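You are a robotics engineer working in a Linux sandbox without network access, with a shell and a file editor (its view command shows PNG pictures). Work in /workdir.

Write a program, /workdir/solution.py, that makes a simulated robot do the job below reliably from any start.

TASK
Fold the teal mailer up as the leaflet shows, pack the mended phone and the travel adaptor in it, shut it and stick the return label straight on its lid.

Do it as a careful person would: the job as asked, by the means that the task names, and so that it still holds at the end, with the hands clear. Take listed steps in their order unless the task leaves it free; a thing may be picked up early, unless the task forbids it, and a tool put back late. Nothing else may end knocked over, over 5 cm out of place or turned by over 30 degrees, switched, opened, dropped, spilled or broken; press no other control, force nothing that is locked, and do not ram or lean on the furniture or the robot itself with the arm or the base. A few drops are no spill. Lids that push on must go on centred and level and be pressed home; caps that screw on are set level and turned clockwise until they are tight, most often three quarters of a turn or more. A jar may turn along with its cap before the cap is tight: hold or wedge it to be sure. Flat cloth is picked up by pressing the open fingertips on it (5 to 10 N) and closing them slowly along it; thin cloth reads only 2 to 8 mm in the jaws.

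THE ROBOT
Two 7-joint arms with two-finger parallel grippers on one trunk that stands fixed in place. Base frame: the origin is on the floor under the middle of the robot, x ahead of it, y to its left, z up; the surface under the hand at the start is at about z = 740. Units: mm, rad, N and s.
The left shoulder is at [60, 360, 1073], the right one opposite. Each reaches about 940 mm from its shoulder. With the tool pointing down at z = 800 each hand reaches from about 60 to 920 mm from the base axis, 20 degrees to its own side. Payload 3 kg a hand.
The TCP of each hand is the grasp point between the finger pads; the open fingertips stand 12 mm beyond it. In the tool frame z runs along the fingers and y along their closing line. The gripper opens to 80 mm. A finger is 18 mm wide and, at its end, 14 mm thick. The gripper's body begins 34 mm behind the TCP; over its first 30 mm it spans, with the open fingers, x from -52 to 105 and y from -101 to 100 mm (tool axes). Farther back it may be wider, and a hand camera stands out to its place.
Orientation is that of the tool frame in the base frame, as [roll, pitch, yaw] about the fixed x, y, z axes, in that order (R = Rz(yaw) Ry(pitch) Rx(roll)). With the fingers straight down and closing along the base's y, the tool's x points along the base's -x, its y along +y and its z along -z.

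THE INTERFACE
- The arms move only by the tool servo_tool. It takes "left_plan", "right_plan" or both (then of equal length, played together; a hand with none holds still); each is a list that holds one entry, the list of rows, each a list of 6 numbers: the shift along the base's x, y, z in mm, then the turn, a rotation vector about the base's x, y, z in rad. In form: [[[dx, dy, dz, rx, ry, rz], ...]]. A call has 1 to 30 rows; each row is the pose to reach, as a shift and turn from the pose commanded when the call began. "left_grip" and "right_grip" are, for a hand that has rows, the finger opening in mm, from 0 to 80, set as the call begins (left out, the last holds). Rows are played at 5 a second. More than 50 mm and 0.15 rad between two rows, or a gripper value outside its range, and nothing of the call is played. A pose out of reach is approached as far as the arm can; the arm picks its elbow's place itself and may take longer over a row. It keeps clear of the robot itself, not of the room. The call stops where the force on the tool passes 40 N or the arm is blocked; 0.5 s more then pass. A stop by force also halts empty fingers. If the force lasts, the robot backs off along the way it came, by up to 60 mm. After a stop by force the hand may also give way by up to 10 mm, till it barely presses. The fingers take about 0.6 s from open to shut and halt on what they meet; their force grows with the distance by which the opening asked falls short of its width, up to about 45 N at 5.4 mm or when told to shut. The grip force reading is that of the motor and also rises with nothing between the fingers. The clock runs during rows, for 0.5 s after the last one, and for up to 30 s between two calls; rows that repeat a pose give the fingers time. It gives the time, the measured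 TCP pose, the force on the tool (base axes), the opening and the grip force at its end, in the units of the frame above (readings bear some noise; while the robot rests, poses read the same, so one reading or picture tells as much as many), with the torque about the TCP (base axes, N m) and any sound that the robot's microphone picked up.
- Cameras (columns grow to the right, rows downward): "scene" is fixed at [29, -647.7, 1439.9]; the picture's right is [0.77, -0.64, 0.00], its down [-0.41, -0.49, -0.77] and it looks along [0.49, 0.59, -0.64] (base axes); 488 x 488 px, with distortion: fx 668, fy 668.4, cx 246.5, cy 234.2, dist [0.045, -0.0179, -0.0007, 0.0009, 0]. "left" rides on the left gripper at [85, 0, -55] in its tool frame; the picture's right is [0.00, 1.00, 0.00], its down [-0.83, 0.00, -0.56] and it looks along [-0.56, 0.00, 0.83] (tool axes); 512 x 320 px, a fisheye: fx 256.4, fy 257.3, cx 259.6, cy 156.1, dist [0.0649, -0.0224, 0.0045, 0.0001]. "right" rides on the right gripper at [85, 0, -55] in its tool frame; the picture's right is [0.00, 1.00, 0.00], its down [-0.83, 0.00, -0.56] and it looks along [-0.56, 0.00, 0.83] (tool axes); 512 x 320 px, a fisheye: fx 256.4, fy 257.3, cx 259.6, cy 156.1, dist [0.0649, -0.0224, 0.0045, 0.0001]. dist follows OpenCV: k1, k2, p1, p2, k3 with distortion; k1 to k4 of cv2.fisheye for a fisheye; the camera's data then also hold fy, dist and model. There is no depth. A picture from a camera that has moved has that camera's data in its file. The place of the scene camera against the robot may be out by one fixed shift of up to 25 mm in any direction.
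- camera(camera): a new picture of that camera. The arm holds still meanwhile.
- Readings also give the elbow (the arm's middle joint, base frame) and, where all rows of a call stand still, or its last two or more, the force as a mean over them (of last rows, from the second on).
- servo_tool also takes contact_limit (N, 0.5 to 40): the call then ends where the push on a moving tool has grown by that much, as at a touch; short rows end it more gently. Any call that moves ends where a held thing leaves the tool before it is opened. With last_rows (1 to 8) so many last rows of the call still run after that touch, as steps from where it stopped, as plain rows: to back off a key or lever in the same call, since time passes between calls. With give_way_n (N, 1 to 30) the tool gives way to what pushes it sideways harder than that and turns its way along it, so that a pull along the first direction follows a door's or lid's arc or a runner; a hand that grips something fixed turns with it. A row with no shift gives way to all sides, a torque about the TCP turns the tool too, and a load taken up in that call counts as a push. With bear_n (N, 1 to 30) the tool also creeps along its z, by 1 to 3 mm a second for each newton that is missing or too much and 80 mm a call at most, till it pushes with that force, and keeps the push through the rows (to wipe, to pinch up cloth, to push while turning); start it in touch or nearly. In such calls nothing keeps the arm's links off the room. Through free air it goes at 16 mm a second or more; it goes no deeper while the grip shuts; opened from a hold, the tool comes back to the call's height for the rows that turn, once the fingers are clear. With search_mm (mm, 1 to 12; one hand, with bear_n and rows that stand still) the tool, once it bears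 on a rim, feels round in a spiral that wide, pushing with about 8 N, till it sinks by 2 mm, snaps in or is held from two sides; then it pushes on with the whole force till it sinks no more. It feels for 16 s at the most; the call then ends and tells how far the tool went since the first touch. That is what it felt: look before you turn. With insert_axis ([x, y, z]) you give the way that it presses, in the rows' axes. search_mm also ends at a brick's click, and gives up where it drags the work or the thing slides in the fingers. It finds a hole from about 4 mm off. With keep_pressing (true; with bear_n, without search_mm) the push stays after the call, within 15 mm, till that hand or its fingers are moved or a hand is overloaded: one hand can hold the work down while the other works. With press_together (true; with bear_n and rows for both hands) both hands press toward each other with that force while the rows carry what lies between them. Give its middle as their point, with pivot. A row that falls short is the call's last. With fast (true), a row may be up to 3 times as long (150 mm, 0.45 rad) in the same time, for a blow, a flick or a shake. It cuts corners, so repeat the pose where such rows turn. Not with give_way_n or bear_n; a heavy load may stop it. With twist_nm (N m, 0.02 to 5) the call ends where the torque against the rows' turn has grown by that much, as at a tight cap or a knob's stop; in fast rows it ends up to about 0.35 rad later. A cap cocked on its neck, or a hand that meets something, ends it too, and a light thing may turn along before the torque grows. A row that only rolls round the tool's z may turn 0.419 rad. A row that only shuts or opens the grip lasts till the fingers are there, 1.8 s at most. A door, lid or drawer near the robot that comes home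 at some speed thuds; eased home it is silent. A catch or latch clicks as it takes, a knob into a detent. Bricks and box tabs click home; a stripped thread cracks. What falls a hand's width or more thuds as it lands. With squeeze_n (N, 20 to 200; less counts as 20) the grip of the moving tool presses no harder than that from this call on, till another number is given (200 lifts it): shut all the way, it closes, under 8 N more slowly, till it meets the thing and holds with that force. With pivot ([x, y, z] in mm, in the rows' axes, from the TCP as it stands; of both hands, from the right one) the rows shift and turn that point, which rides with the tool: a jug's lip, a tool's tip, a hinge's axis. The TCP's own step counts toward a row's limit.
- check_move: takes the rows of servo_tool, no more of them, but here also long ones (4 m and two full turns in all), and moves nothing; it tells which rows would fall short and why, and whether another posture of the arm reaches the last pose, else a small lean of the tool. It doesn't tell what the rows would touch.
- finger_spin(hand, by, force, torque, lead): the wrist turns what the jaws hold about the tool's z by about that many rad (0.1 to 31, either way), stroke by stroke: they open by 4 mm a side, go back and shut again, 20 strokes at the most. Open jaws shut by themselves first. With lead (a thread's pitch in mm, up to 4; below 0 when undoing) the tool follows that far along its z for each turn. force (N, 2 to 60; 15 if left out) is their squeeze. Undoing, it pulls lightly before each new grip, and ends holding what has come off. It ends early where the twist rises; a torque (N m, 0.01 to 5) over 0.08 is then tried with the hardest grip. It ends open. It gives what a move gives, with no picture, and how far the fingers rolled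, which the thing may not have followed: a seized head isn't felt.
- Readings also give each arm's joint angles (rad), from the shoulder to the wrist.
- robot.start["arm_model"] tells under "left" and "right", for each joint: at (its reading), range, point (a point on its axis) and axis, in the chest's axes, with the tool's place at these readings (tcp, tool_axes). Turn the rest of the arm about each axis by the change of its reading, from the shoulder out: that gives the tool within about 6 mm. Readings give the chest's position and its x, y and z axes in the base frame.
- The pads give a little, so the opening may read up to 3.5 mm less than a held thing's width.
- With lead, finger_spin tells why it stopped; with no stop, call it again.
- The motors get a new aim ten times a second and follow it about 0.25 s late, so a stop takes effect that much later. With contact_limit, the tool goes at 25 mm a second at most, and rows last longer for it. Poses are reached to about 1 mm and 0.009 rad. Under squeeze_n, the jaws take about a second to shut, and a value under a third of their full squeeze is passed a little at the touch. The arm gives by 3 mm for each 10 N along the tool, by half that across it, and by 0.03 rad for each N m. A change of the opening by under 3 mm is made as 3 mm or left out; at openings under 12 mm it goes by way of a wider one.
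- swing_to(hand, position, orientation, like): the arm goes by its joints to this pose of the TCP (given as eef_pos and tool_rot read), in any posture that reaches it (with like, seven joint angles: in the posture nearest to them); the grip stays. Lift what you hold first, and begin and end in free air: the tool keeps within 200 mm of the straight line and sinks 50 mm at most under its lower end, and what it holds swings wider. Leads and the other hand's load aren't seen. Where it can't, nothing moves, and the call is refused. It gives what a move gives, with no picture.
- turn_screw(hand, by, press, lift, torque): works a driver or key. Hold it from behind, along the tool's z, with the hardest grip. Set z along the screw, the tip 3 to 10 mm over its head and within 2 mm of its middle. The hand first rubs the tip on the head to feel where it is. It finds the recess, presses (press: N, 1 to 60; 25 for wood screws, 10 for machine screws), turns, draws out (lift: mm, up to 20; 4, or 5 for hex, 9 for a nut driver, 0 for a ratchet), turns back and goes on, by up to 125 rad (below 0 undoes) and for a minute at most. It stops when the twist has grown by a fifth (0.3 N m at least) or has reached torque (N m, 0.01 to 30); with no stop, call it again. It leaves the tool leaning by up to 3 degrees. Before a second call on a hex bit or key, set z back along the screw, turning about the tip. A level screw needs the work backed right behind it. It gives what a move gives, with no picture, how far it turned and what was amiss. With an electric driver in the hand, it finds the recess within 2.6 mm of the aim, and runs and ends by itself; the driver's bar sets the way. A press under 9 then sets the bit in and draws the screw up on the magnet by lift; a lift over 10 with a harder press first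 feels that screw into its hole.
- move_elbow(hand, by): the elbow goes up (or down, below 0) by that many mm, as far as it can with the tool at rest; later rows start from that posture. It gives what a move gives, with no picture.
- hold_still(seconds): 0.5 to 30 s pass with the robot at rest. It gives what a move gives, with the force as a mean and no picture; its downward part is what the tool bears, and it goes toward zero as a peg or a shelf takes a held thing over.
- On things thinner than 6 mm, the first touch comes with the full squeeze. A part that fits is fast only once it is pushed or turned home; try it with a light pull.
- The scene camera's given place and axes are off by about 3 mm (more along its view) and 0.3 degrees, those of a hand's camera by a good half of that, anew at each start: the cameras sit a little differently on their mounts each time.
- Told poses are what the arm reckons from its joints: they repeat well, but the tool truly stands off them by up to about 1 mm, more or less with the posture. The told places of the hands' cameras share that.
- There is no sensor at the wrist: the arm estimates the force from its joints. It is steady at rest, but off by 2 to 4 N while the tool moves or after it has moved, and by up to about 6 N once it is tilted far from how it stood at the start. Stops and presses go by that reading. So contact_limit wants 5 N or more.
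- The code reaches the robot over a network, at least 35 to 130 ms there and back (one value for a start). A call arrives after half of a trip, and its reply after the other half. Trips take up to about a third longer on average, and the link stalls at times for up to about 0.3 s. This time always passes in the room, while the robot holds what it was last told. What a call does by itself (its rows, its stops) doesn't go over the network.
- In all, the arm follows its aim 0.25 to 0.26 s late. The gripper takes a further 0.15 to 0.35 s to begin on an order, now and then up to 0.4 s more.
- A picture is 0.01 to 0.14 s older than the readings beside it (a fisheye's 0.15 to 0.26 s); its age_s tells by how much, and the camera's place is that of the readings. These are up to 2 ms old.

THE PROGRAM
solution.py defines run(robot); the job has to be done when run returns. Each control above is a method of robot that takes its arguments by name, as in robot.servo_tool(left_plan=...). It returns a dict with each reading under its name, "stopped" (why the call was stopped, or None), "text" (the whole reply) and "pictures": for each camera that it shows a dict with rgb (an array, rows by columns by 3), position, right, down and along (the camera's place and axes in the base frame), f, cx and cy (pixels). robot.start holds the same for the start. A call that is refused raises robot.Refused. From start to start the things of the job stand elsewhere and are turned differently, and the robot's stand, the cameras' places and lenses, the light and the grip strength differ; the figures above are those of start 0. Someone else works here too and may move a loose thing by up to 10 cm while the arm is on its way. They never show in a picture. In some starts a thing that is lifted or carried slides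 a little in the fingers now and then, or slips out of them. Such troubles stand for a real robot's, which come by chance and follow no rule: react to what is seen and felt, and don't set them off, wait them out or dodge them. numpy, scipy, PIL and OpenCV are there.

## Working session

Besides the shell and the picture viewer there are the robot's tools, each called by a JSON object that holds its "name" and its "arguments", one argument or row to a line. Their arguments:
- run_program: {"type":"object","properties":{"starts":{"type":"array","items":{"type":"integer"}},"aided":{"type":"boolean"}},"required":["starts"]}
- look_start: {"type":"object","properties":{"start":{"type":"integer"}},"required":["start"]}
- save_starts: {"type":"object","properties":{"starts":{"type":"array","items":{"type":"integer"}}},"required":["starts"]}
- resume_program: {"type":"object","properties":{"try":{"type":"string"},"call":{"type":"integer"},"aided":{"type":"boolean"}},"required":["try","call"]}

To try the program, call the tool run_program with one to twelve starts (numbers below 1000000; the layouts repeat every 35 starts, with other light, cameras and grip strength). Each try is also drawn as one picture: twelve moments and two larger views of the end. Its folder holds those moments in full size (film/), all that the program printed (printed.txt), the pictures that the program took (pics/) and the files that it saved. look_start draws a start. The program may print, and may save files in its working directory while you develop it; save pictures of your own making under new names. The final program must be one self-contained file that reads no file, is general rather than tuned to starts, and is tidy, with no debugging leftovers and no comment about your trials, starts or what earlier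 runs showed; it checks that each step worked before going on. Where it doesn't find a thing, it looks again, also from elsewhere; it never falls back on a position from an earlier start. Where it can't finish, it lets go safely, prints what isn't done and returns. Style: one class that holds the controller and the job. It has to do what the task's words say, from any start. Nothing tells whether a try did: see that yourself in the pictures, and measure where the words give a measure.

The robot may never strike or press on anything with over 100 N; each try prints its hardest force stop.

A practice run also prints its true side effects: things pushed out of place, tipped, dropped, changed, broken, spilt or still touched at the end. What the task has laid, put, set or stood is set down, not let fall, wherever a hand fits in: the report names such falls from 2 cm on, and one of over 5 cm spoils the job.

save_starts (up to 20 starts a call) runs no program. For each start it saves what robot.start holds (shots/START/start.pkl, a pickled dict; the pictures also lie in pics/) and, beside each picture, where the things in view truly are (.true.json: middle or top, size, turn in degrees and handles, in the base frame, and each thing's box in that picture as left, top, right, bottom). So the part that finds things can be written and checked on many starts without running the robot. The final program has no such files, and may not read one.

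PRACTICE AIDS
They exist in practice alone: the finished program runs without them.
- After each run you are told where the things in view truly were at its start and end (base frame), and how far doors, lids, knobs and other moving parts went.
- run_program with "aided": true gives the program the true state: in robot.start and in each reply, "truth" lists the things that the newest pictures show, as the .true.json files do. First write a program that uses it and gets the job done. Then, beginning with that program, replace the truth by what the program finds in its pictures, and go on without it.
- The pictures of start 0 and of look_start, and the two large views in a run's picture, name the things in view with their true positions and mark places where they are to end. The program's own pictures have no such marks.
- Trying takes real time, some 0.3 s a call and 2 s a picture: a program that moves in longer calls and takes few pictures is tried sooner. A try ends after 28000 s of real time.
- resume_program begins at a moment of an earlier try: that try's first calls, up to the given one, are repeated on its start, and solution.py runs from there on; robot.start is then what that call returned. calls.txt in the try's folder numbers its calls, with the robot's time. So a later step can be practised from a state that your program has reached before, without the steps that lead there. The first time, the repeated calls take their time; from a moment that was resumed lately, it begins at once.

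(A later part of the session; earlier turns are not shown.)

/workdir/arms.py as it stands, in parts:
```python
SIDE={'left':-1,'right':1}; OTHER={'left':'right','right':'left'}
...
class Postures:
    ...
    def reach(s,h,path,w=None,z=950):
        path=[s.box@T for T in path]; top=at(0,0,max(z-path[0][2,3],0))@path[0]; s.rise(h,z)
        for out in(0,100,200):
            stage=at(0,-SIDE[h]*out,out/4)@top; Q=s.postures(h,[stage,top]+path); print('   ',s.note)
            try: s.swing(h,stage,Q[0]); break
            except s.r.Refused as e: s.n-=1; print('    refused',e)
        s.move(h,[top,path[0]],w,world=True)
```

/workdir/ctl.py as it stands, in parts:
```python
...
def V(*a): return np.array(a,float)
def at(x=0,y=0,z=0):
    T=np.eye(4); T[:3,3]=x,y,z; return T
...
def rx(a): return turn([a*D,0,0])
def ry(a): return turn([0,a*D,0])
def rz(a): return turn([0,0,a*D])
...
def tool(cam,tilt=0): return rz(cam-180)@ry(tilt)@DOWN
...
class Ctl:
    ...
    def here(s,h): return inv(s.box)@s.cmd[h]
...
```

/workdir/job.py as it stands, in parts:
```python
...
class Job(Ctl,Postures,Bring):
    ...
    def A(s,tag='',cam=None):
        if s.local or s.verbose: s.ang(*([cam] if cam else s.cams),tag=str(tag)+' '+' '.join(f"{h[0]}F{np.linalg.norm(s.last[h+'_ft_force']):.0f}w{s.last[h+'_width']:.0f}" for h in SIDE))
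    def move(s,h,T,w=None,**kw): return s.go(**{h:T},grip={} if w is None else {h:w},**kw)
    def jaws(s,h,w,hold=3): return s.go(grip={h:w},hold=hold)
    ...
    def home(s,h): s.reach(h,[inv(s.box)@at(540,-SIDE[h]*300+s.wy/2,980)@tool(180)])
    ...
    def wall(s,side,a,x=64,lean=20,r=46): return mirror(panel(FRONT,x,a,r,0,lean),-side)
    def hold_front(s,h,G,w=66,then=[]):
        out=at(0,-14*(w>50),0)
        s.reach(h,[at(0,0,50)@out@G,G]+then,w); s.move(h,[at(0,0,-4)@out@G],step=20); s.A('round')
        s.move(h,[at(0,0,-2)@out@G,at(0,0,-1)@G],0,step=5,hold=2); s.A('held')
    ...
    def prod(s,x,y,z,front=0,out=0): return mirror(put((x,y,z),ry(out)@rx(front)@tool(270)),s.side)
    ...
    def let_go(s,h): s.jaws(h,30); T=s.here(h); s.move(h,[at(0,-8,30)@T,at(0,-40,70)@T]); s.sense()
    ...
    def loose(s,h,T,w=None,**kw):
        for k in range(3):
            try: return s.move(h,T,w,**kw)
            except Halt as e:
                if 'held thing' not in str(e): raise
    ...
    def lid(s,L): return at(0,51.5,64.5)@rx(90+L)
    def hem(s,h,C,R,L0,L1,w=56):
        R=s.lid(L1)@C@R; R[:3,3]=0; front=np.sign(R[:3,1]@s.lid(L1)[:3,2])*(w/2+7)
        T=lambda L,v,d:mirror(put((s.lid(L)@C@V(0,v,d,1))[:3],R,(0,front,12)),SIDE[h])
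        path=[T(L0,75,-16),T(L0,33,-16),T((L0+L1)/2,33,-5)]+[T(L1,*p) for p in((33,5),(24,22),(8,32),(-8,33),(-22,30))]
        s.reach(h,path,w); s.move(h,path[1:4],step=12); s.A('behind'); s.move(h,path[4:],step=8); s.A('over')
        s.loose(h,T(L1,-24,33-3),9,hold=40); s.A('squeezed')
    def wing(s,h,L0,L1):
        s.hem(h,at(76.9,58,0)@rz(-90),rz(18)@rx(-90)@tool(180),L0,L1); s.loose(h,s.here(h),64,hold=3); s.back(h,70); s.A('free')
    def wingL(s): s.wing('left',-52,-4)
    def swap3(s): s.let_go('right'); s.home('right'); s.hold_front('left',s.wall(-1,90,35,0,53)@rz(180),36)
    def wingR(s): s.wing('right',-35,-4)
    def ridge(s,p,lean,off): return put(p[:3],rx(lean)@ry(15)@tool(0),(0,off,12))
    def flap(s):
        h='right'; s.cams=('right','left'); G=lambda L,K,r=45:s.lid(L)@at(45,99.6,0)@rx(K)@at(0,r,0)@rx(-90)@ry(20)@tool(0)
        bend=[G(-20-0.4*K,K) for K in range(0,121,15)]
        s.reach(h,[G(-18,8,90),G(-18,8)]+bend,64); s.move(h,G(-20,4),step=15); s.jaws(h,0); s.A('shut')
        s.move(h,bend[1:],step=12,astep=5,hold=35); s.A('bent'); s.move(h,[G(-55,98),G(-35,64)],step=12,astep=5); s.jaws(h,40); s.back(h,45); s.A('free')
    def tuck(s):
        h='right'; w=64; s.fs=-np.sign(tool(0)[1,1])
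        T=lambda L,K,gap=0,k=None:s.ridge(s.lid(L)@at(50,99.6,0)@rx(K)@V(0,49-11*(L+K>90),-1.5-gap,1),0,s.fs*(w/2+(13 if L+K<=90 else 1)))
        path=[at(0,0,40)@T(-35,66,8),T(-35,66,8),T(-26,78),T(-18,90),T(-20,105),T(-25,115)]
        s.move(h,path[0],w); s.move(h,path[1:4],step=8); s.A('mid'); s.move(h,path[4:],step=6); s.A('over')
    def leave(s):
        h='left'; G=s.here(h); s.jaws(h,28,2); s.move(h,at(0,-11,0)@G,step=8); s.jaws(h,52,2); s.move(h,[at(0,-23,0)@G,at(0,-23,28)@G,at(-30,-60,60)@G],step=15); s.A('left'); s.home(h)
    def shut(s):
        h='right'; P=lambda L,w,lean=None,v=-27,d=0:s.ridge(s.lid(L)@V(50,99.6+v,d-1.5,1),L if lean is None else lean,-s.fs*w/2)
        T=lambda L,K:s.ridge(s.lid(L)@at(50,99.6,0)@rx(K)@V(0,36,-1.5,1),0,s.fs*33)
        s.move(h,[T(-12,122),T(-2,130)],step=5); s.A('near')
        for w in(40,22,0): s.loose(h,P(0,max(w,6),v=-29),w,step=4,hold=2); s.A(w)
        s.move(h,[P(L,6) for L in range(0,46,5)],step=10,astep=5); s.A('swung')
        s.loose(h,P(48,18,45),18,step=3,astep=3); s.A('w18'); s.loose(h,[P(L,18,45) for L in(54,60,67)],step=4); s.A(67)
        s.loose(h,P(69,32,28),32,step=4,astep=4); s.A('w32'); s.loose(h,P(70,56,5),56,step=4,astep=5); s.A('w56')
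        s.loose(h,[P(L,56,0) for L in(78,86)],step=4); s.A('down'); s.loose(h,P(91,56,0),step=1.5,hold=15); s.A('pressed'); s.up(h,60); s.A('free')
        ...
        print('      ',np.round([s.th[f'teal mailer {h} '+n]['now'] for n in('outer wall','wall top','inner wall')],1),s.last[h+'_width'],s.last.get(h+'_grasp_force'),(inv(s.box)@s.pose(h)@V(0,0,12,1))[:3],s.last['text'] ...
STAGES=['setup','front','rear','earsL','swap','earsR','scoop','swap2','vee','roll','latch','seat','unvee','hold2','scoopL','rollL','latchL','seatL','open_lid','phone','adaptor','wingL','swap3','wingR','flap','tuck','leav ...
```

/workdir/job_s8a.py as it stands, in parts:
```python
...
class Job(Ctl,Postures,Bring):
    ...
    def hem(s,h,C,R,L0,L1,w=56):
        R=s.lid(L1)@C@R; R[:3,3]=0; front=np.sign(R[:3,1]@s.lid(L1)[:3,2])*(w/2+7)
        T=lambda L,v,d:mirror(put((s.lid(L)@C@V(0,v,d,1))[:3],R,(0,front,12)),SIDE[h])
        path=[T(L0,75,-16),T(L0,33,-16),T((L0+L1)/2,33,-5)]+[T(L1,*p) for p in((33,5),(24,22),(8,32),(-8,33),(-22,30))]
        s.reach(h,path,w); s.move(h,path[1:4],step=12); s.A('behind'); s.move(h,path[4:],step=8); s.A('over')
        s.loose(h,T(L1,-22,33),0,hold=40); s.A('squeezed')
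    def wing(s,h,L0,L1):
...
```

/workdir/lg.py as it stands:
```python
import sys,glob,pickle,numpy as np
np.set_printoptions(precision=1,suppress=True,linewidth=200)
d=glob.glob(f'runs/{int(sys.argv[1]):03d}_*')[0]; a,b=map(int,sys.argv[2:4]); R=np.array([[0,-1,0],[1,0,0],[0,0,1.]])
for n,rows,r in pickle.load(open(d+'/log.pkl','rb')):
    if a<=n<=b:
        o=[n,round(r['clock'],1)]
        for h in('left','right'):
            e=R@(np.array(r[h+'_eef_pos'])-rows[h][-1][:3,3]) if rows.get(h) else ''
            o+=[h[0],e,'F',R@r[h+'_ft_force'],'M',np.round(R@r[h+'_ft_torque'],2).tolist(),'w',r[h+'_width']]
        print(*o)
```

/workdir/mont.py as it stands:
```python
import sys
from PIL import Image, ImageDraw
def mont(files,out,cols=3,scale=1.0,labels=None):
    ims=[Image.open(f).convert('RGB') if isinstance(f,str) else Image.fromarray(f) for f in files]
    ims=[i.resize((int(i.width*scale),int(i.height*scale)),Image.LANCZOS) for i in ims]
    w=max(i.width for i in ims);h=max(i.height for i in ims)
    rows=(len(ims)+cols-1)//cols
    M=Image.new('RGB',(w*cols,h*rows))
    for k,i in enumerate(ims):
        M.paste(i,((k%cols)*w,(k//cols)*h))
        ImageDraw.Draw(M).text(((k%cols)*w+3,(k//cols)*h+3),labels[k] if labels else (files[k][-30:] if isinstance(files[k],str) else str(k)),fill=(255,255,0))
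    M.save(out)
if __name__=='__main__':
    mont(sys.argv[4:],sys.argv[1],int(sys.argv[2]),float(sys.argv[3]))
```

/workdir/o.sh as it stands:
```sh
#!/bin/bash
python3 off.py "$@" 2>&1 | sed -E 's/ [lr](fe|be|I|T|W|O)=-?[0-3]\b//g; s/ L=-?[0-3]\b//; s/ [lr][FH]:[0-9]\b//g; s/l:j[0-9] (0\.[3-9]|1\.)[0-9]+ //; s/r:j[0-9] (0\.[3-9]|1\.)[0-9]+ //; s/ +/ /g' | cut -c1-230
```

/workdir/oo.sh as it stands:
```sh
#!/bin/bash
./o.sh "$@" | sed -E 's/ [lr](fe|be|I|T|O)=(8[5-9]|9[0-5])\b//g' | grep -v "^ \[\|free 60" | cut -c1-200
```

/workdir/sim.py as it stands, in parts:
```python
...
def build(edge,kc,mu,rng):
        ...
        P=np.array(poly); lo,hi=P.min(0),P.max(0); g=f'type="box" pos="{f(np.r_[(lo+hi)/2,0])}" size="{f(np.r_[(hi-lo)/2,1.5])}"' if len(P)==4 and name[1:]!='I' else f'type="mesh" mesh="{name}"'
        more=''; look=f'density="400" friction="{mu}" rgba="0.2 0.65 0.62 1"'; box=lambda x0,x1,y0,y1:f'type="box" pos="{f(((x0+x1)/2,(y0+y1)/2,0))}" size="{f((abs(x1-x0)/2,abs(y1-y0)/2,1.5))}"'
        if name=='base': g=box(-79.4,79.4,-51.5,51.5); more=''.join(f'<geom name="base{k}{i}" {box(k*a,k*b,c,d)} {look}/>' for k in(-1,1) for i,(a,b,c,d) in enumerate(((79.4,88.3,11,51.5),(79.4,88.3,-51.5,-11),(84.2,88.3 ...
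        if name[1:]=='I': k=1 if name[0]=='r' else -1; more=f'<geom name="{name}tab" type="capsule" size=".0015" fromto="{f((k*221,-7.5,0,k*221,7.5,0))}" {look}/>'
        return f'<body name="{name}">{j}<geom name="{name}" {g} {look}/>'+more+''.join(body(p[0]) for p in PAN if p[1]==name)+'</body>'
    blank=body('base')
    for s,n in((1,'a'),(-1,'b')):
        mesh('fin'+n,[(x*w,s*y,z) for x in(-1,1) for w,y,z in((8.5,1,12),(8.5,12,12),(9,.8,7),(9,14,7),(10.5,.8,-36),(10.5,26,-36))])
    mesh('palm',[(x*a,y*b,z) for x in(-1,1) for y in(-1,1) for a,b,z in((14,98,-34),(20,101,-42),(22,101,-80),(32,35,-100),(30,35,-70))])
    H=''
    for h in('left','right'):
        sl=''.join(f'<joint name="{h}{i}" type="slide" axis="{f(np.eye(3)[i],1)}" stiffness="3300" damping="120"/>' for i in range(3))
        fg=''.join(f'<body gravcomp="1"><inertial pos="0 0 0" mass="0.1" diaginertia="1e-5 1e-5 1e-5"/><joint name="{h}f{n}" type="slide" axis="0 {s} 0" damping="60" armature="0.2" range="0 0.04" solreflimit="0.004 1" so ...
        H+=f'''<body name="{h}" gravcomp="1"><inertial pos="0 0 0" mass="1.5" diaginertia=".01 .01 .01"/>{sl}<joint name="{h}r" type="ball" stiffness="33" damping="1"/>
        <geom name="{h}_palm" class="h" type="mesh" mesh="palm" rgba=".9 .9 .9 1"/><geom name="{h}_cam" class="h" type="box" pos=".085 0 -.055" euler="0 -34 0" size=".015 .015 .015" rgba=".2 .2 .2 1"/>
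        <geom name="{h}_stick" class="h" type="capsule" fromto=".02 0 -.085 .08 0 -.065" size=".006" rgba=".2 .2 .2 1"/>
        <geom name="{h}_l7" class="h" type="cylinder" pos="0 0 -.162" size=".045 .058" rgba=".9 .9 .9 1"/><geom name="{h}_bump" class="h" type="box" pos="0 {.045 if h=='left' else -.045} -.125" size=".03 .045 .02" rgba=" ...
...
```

```bash
cd /workdir && python3 lg.py 69 366 376; head -16 runs/069_start33/printed.txt | cut -c1-150; ls runs/069_start33/pics/*.png | xargs -n1 basename | sed -n '18,32p' | tr '\n' ' '; ls runs/069_start33/film
```

```text
366 580.2 l  F [-0.3 -2.1  0.9] M [0.29, -0.18, 0.1] w 2.5 r [0.3 0.3 0.2] F [-0.9 -0.5  0.3] M [0.13, -0.04, 0.13] w 63.8
367 583.5 l  F [-2.7 -4.9  0.6] M [0.52, -0.66, -0.34] w 2.5 r [1.2 3.2 3.8] F [0.5 8.5 6.9] M [-0.34, 0.13, 0.46] w 62.7
370 585.3 l  F [ 0.4 -0.1  2.3] M [-1.31, 0.03, -0.37] w 2.7 r [ 1.2  2.3 14.8] F [ 4.9  0.3 30.7] M [-0.89, 0.07, 0.33] w 63.6
373 587.3 l [-0.3  0.  -2.8] F [ 0.7  1.  -8.3] M [-1.0, 0.11, 0.07] w 27.6 r  F [ 3.1  0.3 16.2] M [-0.44, -0.08, 0.4] w 63.8
374 588.3 l [-0.2  0.5 -1.1] F [ 2.  -1.3 -7.7] M [-0.6, 0.46, 0.05] w 27.6 r  F [ 2.1 -0.3 12.8] M [-0.36, 0.02, 0.26] w 63.8
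375 590.0 l [-0.2 -0.5 -1. ] F [ 2.2 -2.6 -6.2] M [-0.49, 0.42, 0.01] w 51.5 r  F [ 1.9 -0.2 12.3] M [-0.35, 0.02, 0.27] w 63.8
376 592.4 l [-0.2  0.1  0.1] F [ 0.2 -0.1 -0.5] M [0.07, 0.13, -0.08] w 51.7 r  F [-2.2  0.2  7.8] M [-0.31, 0.15, 0.17] w 63.6
== adaptor 285 443
    left margin 0.40 out 330 free 60 [-1.04, -0.08, 0.7, 2.49, 0.08, 0.71, -2.54]
[291] shut lF3w0 rF2w3 L=-44 rW=-5 | base [1. 1. 2.] yaw -90.0 t1
[294] again L=-44 rW=-5 | base [1. 1. 2.] yaw -90.0 t1
    left margin 0.34 out 330 free 60 [-2.31, 0.63, 1.95, 2.66, -0.77, 0.91, -1.85]
[300] shut lF2w41 rF1w3 lW=-3 L=-44 rW=-5
    left margin 0.40 out 330 free 27 [-0.81, 0.51, 1.33, 2.2, -0.64, 0.91, -0.66]
[306] in lF3w41 rF2w3 lW=-3 L=-68 rW=-5
[308] free lF5w49 rF1w3 lW=-3 L=-64 rW=-5
[309] sense L=-64 | base [1. 1. 2.] yaw -90.0 t1
[-36.  11.  31.   1.]
[311] up lF1w49 rF2w3 lW=-3 L=-44 | base [0. 0. 2.] yaw -90.0 t1
== wingL 311 482
    left margin 0.40 out 330 free 60 [-0.9, 0.81, 0.94, 1.89, 0.74, 1.03, 1.05]
[316] behind lF3w56 rF4w3 lW=15 L=-7 | base [-1. -1.  4.] yaw -89.0 t1
[318] over lF5w56 rF1w3 lW=118 L=-27 | base [0. 0. 2.] yaw -90.0 t1
393_scene.png 396_scene.png 399_scene.png 405_right.png 406_left.png 409_right.png 410_left.png 414_right.png 415_left.png 419_right.png 420_left.png 422_right.png 423_left.png 428_right.png 429_left.png 00_443s.png
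01_454s.png
02_466s.png
03_480s.png
04_491s.png
05_503s.png
06_507s.png
07_527s.png
08_535s.png
09_548s.png
10_584s.png
11_631s.png
```

```bash
cd /workdir && P=runs/069_start33; python3 mont.py v/m1.png 2 1.3 $P/pics/422_right.png $P/pics/423_left.png $P/film/10_584s.png $P/pics/428_right.png
```

```text
(no output)
```

View /workdir/v/m1.png

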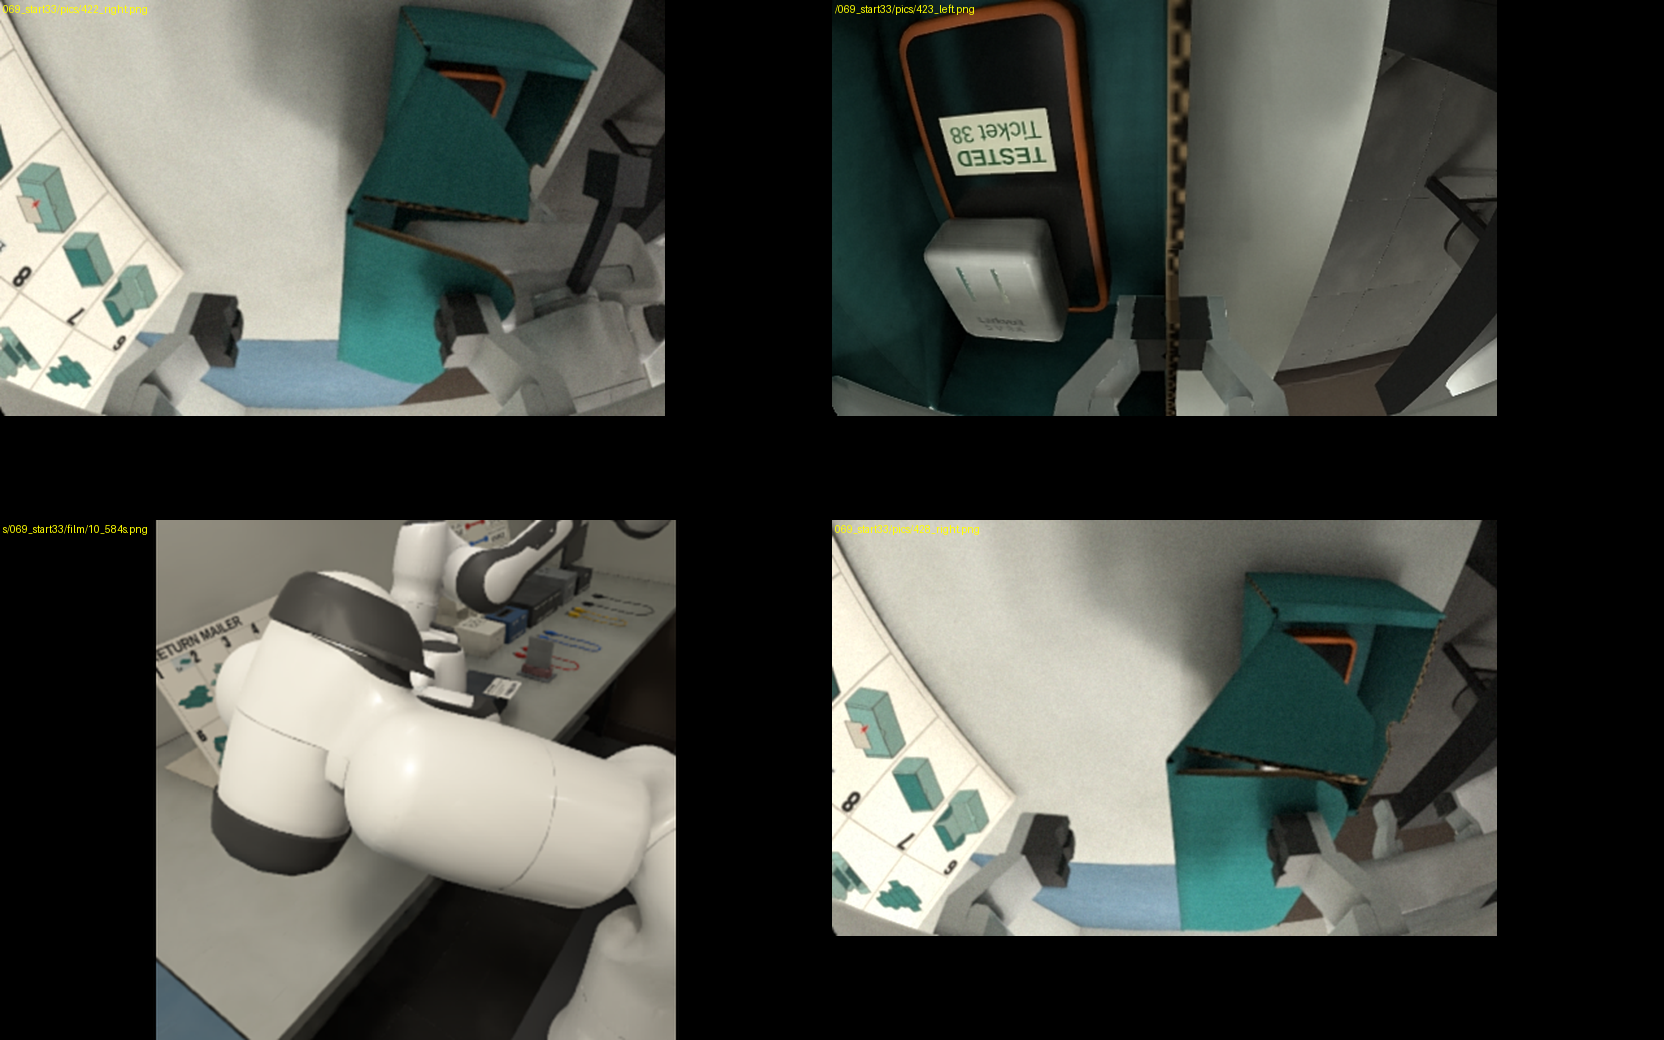

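```bash
cd /workdir && python3 - <<'E'
s=open('sim.py').read()
s=s.replace("((14,98,-34),(20,101,-42),(22,101,-80),(32,35,-100),(30,35,-70))","((14,98,-34),(20,101,-42),(22,101,-118),(32,35,-120),(30,35,-70))")
open('sim.py','w').write(s)
s=open('job.py').read()
s=s.replace("s.let_go('right'); s.home('right'); s.hold_front('left',s.wall(-1,90,35,0,53)@rz(180),36)","s.let_go('right'); s.home('right'); s.hold_front('left',s.wall(-1,90,35,0,53),36)")
s=s.replace("s.loose(h,T(L1,-24,33-3),9,hold=40)","s.loose(h,T(L1,-24,36),16.5,hold=40)")
s=s.replace("    def ridge(s,","""    def hold_side(s):
        h='left'; s.home('right'); s.let_go(h); s.side=-1; G=s.prod(85,-24,42,25)
        s.reach(h,[at(0,0,45)@G,G],28); s.move(h,G,step=10); s.jaws(h,0); s.A('held')
    def ridge(s,""")
s=s.replace("s.lid(L)@at(45,99.6,0)@rx(K)","s.lid(L)@at(25,99.6,0)@rx(K)").replace("at(50,99.6,0)@rx(K)","at(15,99.6,0)@rx(K)").replace("V(50,99.6+v,d-1.5,1)","V(15,99.6+v,d-1.5,1)")
s=s.replace("rx(lean)@ry(15)@tool(0)","rx(lean)@ry(8)@tool(0)")
a=s.index("    def leave(s"); b=s.index("    def shut(s")
s=s[:a]+s[b:]
s=s.replace("        s.move(h,[P(L,6) for L in range(0,46,5)]","        s.move(h,P(0,6),step=3); s.jaws('left',28); s.move('left',[at(0,-10,32)@s.here('left'),at(-70,-50,60)@s.here('left')],step=20); s.home('left')\n        s.move(h,[P(L,6) for L in range(0,46,5)]")
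s=s.replace("'wingR','flap','tuck','leave','shut'","'wingR','hold_side','flap','tuck','shut'")
open('job.py','w').write(s)
E
./oo.sh 21 27 -90,5,1.0,20 | cut -c1-170 | tail -30; python3 mk.py wingL shut 69
```

```text
== wingL
[297] behind lF3w56 rF3w3 lW=15 L=-6 rT=84 | base [-2.8 -4. 2.8] yaw -88.8 t1 | <fina~lW:5 | gap 64PL
[299] over lF15w56 rF17w3 lW=116 rI=96 rT=84 K=2 | base [4.4 1. 5.2] yaw -93.3 t2 | <fina~lW:21 <pada~lW:9 >palm~L:7 >palm~rW:3 lF:24 lH:23 rF:23 rH:21 | gap 103TP
[302] squeezed lF14w19 rF13w3 lW=126 L=-10 rI=96 rT=84 K=2 | base [4.9 0.1 4.3] yaw -94.8 t2 | <fina~lW:7 <pada~lW:13 <padb~L:23 lF:21 lH:20 rF:20 rH:19 | gap 100TP
[305] free lF0w64 rF6w3 lW=73 L=-21 rT=84 K=2 | base [-1.7 -2.8 3.1] yaw -90.3 t1 | <fina~lW:7 <pada~lW:10 <padb~L:2 lF:14 lH:13 rF:14 rH:12 | gap 100TP
== swap3
[308] sense F=84 lW=73 L=-21 rT=84 K=2 | base [-1.5 -1.1 1.5] yaw -89.3 t0 | | gap 167TP
[316] round lF0w36 rF0w30 F=84 lW=72 L=-22 rI=96 rT=84 K=2 | base [-0. 0. 1.5] yaw -89.3 t0 | | gap 188TP
[318] held lF4w3 rF0w30 lW=72 L=-23 rI=96 rT=84 K=2 | base [0.3 2.1 1.8] yaw -89.6 t0 | | gap 222WP
== wingR
[322] behind lF4w3 rF4w56 lW=72 L=-8 rI=96 rW=15 rT=84 K=2 | base [ 0.9 -1.2 2.3] yaw -90.9 t0 | >finb~rW:4 | gap 125PT
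[324] over lF17w3 rF13w56 lW=72 L=-4 rI=96 rW=115 rT=84 K=2 | base [-6. 2.2 3.7] yaw -86.8 t1 | <palm~L:6 >finb~rW:16 >padb~rW:3 lF:17 lH:16 rF:19 rH:18 | gap 65PT
[327] squeezed lF12w3 rF14w19 lW=73 L=-8 rI=96 rW=127 rT=84 K=2 | base [-6. 1.3 2.9] yaw -85.0 t1 | >finb~rW:5 >pada~L:23 >padb~rW:14 lF:18 lH:17 rF:21 rH:19 | gap 62PT
[330] free lF5w3 rF0w64 lW=73 L=-20 rI=96 rW=74 rT=84 K=2 | base [-0.8 0.2 1.5] yaw -88.8 t0 | >finb~rW:8 >pada~L:2 >padb~rW:10 lF:12 lH:10 rF:14 rH:13 | gap 62PT
== hold_side
[336] sense F=84 lW=73 L=-21 rI=96 rW=73 rT=84 K=2 | base [1. 2.2 1.5] yaw -90.0 t0 | | gap 133PT
[342] held lF1w9 rF0w64 F=84 lW=73 L=-22 rI=96 rW=73 rT=84 K=2 | base [ 0.5 -0. 1.5] yaw -90.0 t0 | <pada~lO:46 <padb~lI:47 | gap 227PP
== flap
[348] shut lF3w9 rF2w2 F=84 lI=96 lW=72 L=-19 rW=73 rT=84 K=3 | base [0.2 0.2 1.5] yaw -90.0 t0 | <pada~lO:46 <padb~lI:47 >fina~K:10 >finb~K:34 rF:16 rH:11 | gap 124WP
[352] bent lF6w9 rF11w2 F=83 lI=98 lW=72 lT=82 L=-63 rW=73 rT=84 K=118 | base [-0.1 -0.7 1.5] yaw -90.1 t0 | <pada~lO:48 <padb~lI:47 rF:29 rH:18 | gap 31PP
[357] free lF1w9 rF0w40 F=83 lI=98 lW=72 lT=82 L=-33 rI=96 rW=73 rT=84 K=63 | base [ 0.7 -0. 1.5] yaw -90.0 t0 | <pada~lO:47 <padb~lI:47 rF:20 rH:14 | gap 30PP
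== tuck
[361] mid lF3w9 rF5w64 F=83 lI=98 lW=72 lT=82 L=-13 rI=96 rW=73 rT=84 K=86 | base [ 0.7 -0.1 1.5] yaw -90.1 t0 | <pada~lO:46 <padb~lI:48 >fina~K:5 | gap 80WP
[364] over lF3w9 rF12w64 F=83 lI=98 lW=72 lT=82 L=-19 rI=96 rW=73 rT=84 K=111 | base [ 0.7 -0. 1.5] yaw -90.1 t0 | <pada~lO:46 <padb~lI:48 >fina~K:12 rF:12 | gap 78LP
== shut
[367] near lF4w9 rF15w64 F=83 lI=98 lW=72 lT=82 rI=96 rW=73 rT=84 K=124 | base [0.7 0. 1.5] yaw -90.1 t0 | <pada~lO:46 <padb~lI:47 >fina~K:12 rF:16 | gap 59LP
[370] 40 lF3w9 rF9w40 F=83 lI=98 lW=70 lT=82 L=5 rW=73 rT=84 K=125 | base [0.4 0.2 1.5] yaw -90.2 t0 | <cube~lW:4 <pada~lO:47 <padb~lI:48 >fina~K:10 rF:19 | gap 46LP
[373] 22 lF4w9 rF9w23 F=83 lI=98 lW=69 lT=82 rW=73 rT=84 K=143 | base [ 0.4 -1.4 1.5] yaw -90.4 t0 | <cube~lW:4 <pada~lO:46 <padb~lI:48 >padb~L:23 rF:18 | gap 47LP
[376] 0 lF4w9 rF9w7 F=83 lI=98 lW=69 lT=82 rW=73 rT=84 K=170 | base [ 0.5 -0.8 1.5] yaw -90.0 t0 | <cube~lW:3 <pada~lO:46 <padb~lI:47 >padb~L:47 rF:12 | gap 51PP
[384] HALT force right 42 F=83 lW=72 L=23 rW=73 K=170 | base [ 1.3 -0.3 5.6] yaw -90.1 t5 | <pada~lO:46 <padb~lI:47 >finb~K:2 >finb~L:13 >padb~L:57 rF:42 rH:10 | l:j4 0.2
resume 069_start33 call 311
```

{"name": "resume_program", "arguments": {
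  "try": "069_start33",
  "call": 311,
  "aided": true
}}

```text
start 33: the program ran to its end; ended at 625 s after 93 calls; force stops 1, the hardest at 48 N; side effects: ret box lid is still touched; ret box flap is still touched; picture: runs/070_start33/film.png
truly, at the start (base frame, mm): teal mailer middle [545.0, 33.0, 741.0], turned -99.0 degrees; mended phone middle [655.0, 378.0, 748.0], turned 86.0 degrees; teal mailer inside top [549.0, 32.0, 743.0], turned -99.0 degrees; travel adaptor middle [496.0, 517.0, 751.0], turned 148.0 degrees; return label middle [546.0, -275.0, 815.0], turned -81.0 degrees; label feeder middle [596.0, -267.0, 777.0], turned -81.0 degrees; teal mailer right lid wing middle [692.0, -92.0, 741.0], turned to 0.0 degrees (shut 90.0, open 0.0); teal mailer right back ear middle [609.0, -86.0, 741.0], turned to 0.0 degrees (shut 90.0, open 0.0); teal mailer right wall top middle [521.0, -120.0, 741.0], turned to -0.0 degrees (shut 90.0, open 0.0); teal mailer right outer wall middle [526.0, -86.0, 741.0], turned to -0.0 degrees (shut 90.0, open 0.0); teal mailer right inner wall middle [516.0, -154.0, 741.0], turned to -0.0 degrees (shut 90.0, open 0.0); teal mailer lid middle [707.0, 7.0, 741.0], turned to -0.0 degrees (shut 90.0, open 0.0); teal mailer left inner wall middle [574.0, 219.0, 741.0], turned to -0.0 degrees (shut 90.0, open 0.0); teal mailer back wall middle [627.0, 20.0, 741.0], turned to -0.0 degrees (shut 90.0, open 0.0); teal mailer left wall top middle [569.0, 186.0, 741.0], turned to -0.0 degrees (shut 90.0, open 0.0); teal mailer tuck flap middle [784.0, -5.0, 741.0], turned to -0.0 degrees (shut 90.0, open 0.0)
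truly, at the end (base frame, mm): teal mailer middle [553.0, 80.0, 753.0], turned -90.0 degrees; mended phone middle [545.0, 87.0, 761.0], turned 0.0 degrees; travel adaptor middle [547.0, 116.0, 781.0], turned -180.0 degrees; return label middle [546.0, -275.0, 815.0], turned -81.0 degrees; teal mailer tuck flap middle [540.0, 80.0, 880.0], turned to 172.0 degrees (shut 90.0, open 0.0); teal mailer lid middle [557.0, 80.0, 865.0], turned to 24.3 degrees (shut 90.0, open 0.0); teal mailer right lid wing middle [539.0, 0.0, 851.0], turned to 83.6 degrees (shut 90.0, open 0.0); teal mailer right wall top middle [539.0, -6.0, 814.0], turned to 89.3 degrees (shut 90.0, open 0.0); teal mailer left lid wing middle [539.0, 162.0, 851.0], turned to 77.3 degrees (shut 90.0, open 0.0); teal mailer back wall middle [595.0, 80.0, 795.0], turned to 91.0 degrees (shut 90.0, open 0.0); teal mailer right inner wall middle [546.0, -2.0, 785.0], turned to 90.1 degrees (shut 90.0, open 0.0); teal mailer front wall middle [496.0, 79.0, 772.0], turned to 90.0 degrees (shut 90.0, open 0.0); teal mailer left wall top middle [538.0, 165.0, 814.0], turned to 95.7 degrees (shut 90.0, open 0.0); teal mailer right outer wall middle [546.0, -9.0, 784.0], turned to 89.6 degrees (shut 90.0, open 0.0); teal mailer right front ear middle [518.0, -6.0, 776.0], turned to 89.4 degrees (shut 90.0, open 0.0); teal mailer left inner wall middle [545.0, 161.0, 784.0], turned to 83.7 degrees (shut 90.0, open 0.0)
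truly, parts that move: teal mailer right lid wing turns from 90 (shut) to 0 (open) degrees: 0 at the start, -4.8 to 155.9 on the way, 83.6 at the end; teal mailer right back ear turns from 90 (shut) to 0 (open) degrees: 0 at the start, 0 to 89.5 on the way, 89.5 at the end; teal mailer right wall top turns from 90 (shut) to 0 (open) degrees: -0 at the start, -0 to 89.6 on the way, 89.3 at the end; teal mailer right outer wall turns from 90 (shut) to 0 (open) degrees: -0 at the start, -0 to 89.6 on the way, 89.6 at the end; teal mailer right inner wall turns from 90 (shut) to 0 (open) degrees: -0 at the start, -0 to 90.1 on the way, 90.1 at the end; teal mailer lid turns from 90 (shut) to 0 (open) degrees: -0 at the start, -65.7 to 24.5 on the way, 24.3 at the end; teal mailer left inner wall turns from 90 (shut) to 0 (open) degrees: -0 at the start, -0 to 93.5 on the way, 83.7 at the end; teal mailer back wall turns from 90 (shut) to 0 (open) degrees: -0 at the start, -0 to 91.2 on the way, 91 at the end
 0.57]
    left margin 0.40 out 330 free 60 [-1.05, 0.35, 1.58, 2.4, -0.5, 0.81, -0.68]
[335] round lF2w36 rF1w30 lW=78 | base [0. 0. 1.] yaw -90.0 t0
[337] held lF1w3 rF1w30 lW=78 | base [ 0. -1.  2.] yaw -90.0 t0
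== wingR 337 526
    right margin 0.40 out 330 free 60 [-0.61, 0.8, 0.95, 1.9, 0.95, 0.8, 1.01]
[341] behind lF3w3 rF3w56 lW=78 rW=14 | base [ 1. -1.  3.] yaw -90.0 t1
[343] over lF2w3 rF3w56 L=-27 rW=119 | base [0. 0. 2.] yaw -90.0 t0
[346] squeezed lF3w3 rF3w15 L=-8 rW=156 | base [-1.  0.  2.] yaw -89.0 t0
[349] free lF2w3 rF2w64 rW=83 | base [0. 0. 2.] yaw -90.0 t0
== hold_side 349 550
    right margin 0.40 out 330 free 60 [-0.63, -0.07, 0.83, 2.38, 0.07, 0.81, 0.15]
[355] sense lW=78 L=-24 | base [0. 6. 1.] yaw -89.0 t0
    left margin 0.32 out 318 free 60 [-1.24, 0.9, 1.68, 2.54, -1.57, 1.0, 1.48]
[361] held lF3w10 rF1w64 lW=78 L=-24 | base [0. 0. 2.] yaw -89.0 t0
== flap 361 569
    right margin 0.40 out 310 free 60 [-0.33, 1.1, 1.31, 1.49, -0.72, 1.18, -0.61]
[367] shut lF2w10 rF2w3 lW=78 L=-19 rW=83 K=3 | base [0. 1. 2.] yaw -89.0 t0
[371] bent lF3w10 rF7w3 lW=78 L=-66 rW=83 K=119 | base [0. 0. 2.] yaw -89.0 t0
[376] free lF1w10 rF2w40 lW=78 L=-34 rW=83 K=64 | base [0. 0. 2.] yaw -89.0 t0
== tuck 376 594
[380] mid lF1w10 rF2w64 lW=78 L=-17 rW=83 K=90 | base [0. 0. 2.] yaw -89.0 t0
[383] over lF1w10 rF5w64 lW=78 L=-23 rW=83 K=117 | base [0. 0. 2.] yaw -89.0 t0
== shut 383 601
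[386] near lF2w10 rF4w64 lW=78 L=-6 rW=83 K=130 | base [0. 0. 2.] yaw -89.0 t0
[389] 40 lF2w10 rF3w40 lW=77 rW=83 K=129 | base [0. 0. 2.] yaw -89.0 t0
   # 390 ['stopped in row 5 (right hand): the held thing left the tool; the commanded pose is now the measured one']
[393] 22 lF3w10 rF2w22 lW=77 rW=83 K=148 | base [0. 0. 2.] yaw -89.0 t0
[396] 0 lF1w10 rF2w6 lW=77 rW=83 K=172 | base [0. 1. 2.] yaw -89.0 t0
    left margin 0.40 out 330 free 60 [-1.7, 0.39, 1.76, 2.39, -0.5, 0.9, 0.41]
   # 403 ['stopped in row 10 (right hand): the force on the tool passed its limit at 48 N (the readings are from after the stop); the commanded pose is now the measured one']
HALT stopped in row 10 (right hand): the force on the tool passed its limit at 48 N (the readings are from after the stop); the commanded pose is now the measured one olution.py", line 337, in shut
[403]  l p [-260.3    8.3  240. ] e [-0.4 -0.2  0. ] F [-1.2 -0.7 -1.1] w 27.6 r p [ 17.2  -0.7 148.9] e [0. 0. 0.] F [ 3.6 -0.9  5.6] w 7.2
[404]  lI=84 lW=77 lT=96 L=24 rW=84 K=172 | base [ 0.3 17.  13. ] yaw -90.0 t13
```

```bash
cd /workdir && head -8 runs/070_start33/printed.txt | cut -c1-150; sed -n '16,20p' runs/069_start33/printed.txt | cut -c1-150;  python3 lg.py 70 317 325;  python3 lg.py 70 342 349; python3 lg.py 69 342 349
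```

```text
== wingL 311 482
    left margin 0.40 out 330 free 60 [-0.9, 0.81, 0.94, 1.89, 0.74, 1.03, 1.05]
[316] behind lF4w56 rF3w3 lW=16 L=-7 | base [-1. -1.  5.] yaw -89.0 t2
[318] over lF5w56 rF2w3 lW=118 L=-27 | base [1. 0. 2.] yaw -90.0 t1
[321] squeezed lF5w16 rF3w3 lW=153 L=-9 | base [0. 0. 2.] yaw -90.0 t0
[324] free lF1w65 rF1w3 lW=78 L=-26 | base [0. 0. 2.] yaw -90.0 t1
== swap3 324 509
[327] sense lW=78 L=-26 | base [0. 0. 1.] yaw -90.0 t0
[318] over lF5w56 rF1w3 lW=118 L=-27 | base [0. 0. 2.] yaw -90.0 t1
[321] squeezed lF4w9 rF1w3 lW=169 L=-11 | base [0. 0. 2.] yaw -90.0 t1
[324] free lF2w64 rF1w3 lW=101 L=-24 | base [0. 0. 2.] yaw -90.0 t1
== swap3 324 507
[327] sense lW=101 L=-24 | base [0. 0. 1.] yaw -90.0 t0
317 493.6 l [-0.1  0.2  0.3] F [-4.1 -0.6  2.9] M [-0.05, 0.24, -0.07] w 56.2 r  F [ 0.  -1.9  0.5] M [0.49, 0.12, 0.02] w 2.9
319 499.0 l [-1.   0.3  0.3] F [-4.4  1.   0.3] M [-0.09, 0.32, -0.1] w 16.5 r  F [ 0.7 -2.2 -1.3] M [0.34, -0.11, 0.01] w 2.9
320 504.0 l [-1.   0.3  0.3] F [-4.4  1.   0.3] M [-0.11, 0.31, -0.09] w 16.5 r  F [ 0.7 -2.2 -1.2] M [0.34, -0.11, 0.03] w 2.9
322 506.6 l [-0.4  0.1  0.4] F [-2.1  0.1  1.1] M [-0.17, 0.39, 0.02] w 64.4 r  F [ 0.3 -0.5 -1. ] M [0.28, 0.1, 0.1] w 2.9
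323 508.6 l [-0.2 -0.1  0.5] F [-0.8  0.1 -0.4] M [-0.08, 0.22, 0.05] w 65.2 r  F [-0.9 -0.4 -0.5] M [0.16, -0.01, 0.16] w 2.9
325 510.6 l  F [-0.5  0.1 -0.5] M [-0.08, 0.23, 0.05] w 65.2 r [0.6 0.3 0.2] F [-1.  -0.3  0.7] M [0.15, -0.04, 0.17] w 29.8
342 535.9 l  F [ 0.3 -1.5  0.9] M [0.24, 0.02, -0.02] w 2.7 r [ 0.3 -0.9 -0.1] F [ 1.8 -1.2  1.6] M [0.24, -0.11, 0.35] w 55.9
344 541.4 l  F [-3.4 -0.6 -0.5] M [-0.02, -0.02, 0.06] w 2.7 r [ 0.3 -0.4  0.1] F [2.1 1.4 1.3] M [0.14, -0.06, 0.36] w 14.8
345 546.4 l  F [-3.1 -0.7 -0.4] M [0.0, -0.01, 0.05] w 2.7 r [ 0.2 -0.4  0.1] F [2.  1.3 1.5] M [0.13, -0.06, 0.36] w 14.8
347 548.7 l  F [-1.5 -0.6  0.6] M [0.06, 0.09, 0.04] w 2.7 r [ 0.4 -0.6  0.2] F [-0.4  0.6  1.6] M [0.31, -0.08, 0.41] w 63.6
348 550.2 l  F [-0.1  1.1  1.1] M [-0.05, 0.07, -0.06] w 2.7 r [-0.3 -0.8  0.4] F [-1.4 -0.1  1.1] M [0.09, -0.06, 0.44] w 63.6
342 537.7 l  F [-3.1  0.7  0.5] M [0.11, -0.6, 0.13] w 2.5 r [-0.6 -0.3 -0.5] F [ 1.6 -1.6  1.5] M [0.18, -0.16, 0.18] w 55.9
344 542.5 l  F [-1.7  0.4  0.6] M [0.01, -0.4, -0.03] w 2.7 r [-0.1 -0.1 -0.1] F [-0.4 -1.3  1.5] M [0.18, -0.25, 0.26] w 9.1
345 547.3 l  F [-1.9  0.   0.6] M [0.0, -0.23, 0.01] w 2.7 r [-0.1 -0.1 -0.1] F [-0.3 -1.1  1.5] M [0.19, -0.29, 0.29] w 9.3
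347 549.8 l  F [-1.4 -0.1  0.6] M [0.09, -0.54, -0.08] w 2.7 r [ 0.1 -0.1 -0.2] F [-0.3 -1.3  0.4] M [0.19, -0.02, 0.11] w 64.0
348 551.2 l  F [-0.6 -0.4  0. ] M [0.05, -0.14, 0.0] w 2.7 r [-0.6 -0.  -0.3] F [-0.5 -0.6  1.4] M [0.19, -0.15, 0.26] w 64.0
```

```bash
cd /workdir && python3 - <<'E'
s=open('job.py').read()
s=s.replace("s.loose(h,T(L1,-24,36),16.5,hold=40)","s.loose(h,T(L1,-22,33),0,hold=40)")
s=s.replace("    def wingL(s):","""    def trim(s,h,xs=(77,)):
        s.side=SIDE[h]; G=s.prod(77,52,133,12); s.reach(h,[at(0,-8,40)@G,G],44); s.move(h,G,step=15)
        for x in xs: s.move(h,s.prod(x,52,133,12),0,step=3,hold=3); s.A('pinched'); s.jaws(h,44); s.A(x)
        s.move(h,at(0,-8,40)@G,step=15)
    def trimL(s): s.trim('left',(77,80,84,90))
    def trimR(s): s.trim('right')
    def wingL(s):""")
s=s.replace("'wingL','swap3','wingR','hold_side','flap'","'wingL','trimL','swap3','wingR','hold_side','trimR','flap'")
open('job.py','w').write(s)
E
./oo.sh 21 26 | cut -c1-170 | grep -A12 "== trim" | grep -v "^--" | head -32; python3 mk.py trimL trimL 69 swap3
```

```text
== trimL
[311] pinched lF4w2 rF5w3 lW=89 L=-21 rT=84 | base [-2.5 -2.2 3.1] yaw -90.0 t1 | <pada~lW:49 <padb~lW:46 lF:11 lH:11 | gap 57PL
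[313] 77 lF0w44 rF4w3 lW=89 L=-21 rT=84 | base [-3.5 -2.5 2.7] yaw -90.0 t1 | <pada~lW:29 <padb~lW:25 | gap 57PL
[315] pinched lF1w2 rF3w3 lW=89 L=-20 rT=84 | base [-3.5 -2.2 2.7] yaw -89.7 t1 | <pada~lW:47 <padb~lW:47 lF:11 lH:10 | gap 59PL
[317] 80 lF0w44 rF4w3 lW=89 L=-20 rT=84 | base [-4.2 -2.7 2.5] yaw -89.6 t1 | <pada~lW:28 <padb~lW:23 | gap 59PL
[319] pinched lF3w2 rF5w3 lW=88 L=-20 rT=84 | base [-5.2 -2.9 2.4] yaw -89.1 t1 | <pada~lW:45 <padb~lW:47 | gap 61PL
[321] 84 lF0w44 rF4w3 lW=88 L=-20 rT=84 | base [-4.5 -2.6 2.3] yaw -89.4 t1 | <pada~lW:25 <padb~lW:27 | gap 62PL
[323] pinched lF11w2 rF9w3 lW=87 L=-20 rT=84 | base [-7.3 -4. 2.2] yaw -87.7 t0 | <pada~lW:46 <padb~lW:50 lF:13 lH:11 rF:10 rH:10 | gap 64PL
[325] 90 lF0w44 rF3w3 lW=83 L=-21 rT=84 | base [-4.3 -2.5 1.9] yaw -89.3 t0 | <pada~lW:22 <padb~lW:30 | gap 66PL
== swap3
[329] sense F=84 lW=83 L=-21 rT=84 | base [-4.2 -2.8 1.5] yaw -89.2 t0 | | gap 51PP
[337] round lF0w36 rF0w30 F=84 lW=83 L=-21 rT=84 | base [0. 0.1 1.5] yaw -89.2 t0 | | gap 29PP
[339] held lF4w3 rF0w30 lW=83 L=-22 rT=84 | base [0.2 2.2 1.8] yaw -89.5 t0 | | gap 225WP
== trimR
[368] pinched lF7w9 rF10w2 F=84 lI=96 lW=84 L=-22 rI=96 rW=90 rT=84 | base [ 0.3 -0.5 1.5] yaw -90.0 t0 | <pada~lO:47 <padb~lI:49 >pada~rW:47 >padb~rW:48 lF:11 rF:14 rH:1
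[370] 77 lF2w9 rF0w44 F=84 lI=96 lW=84 lT=84 L=-22 rI=96 rW=90 rT=84 | base [ 0.6 -0.1 1.5] yaw -89.9 t0 | <pada~lO:46 <padb~lI:47 >pada~rW:28 >padb~rW:23 | gap 63PC
resume 069_start33 call 324
```

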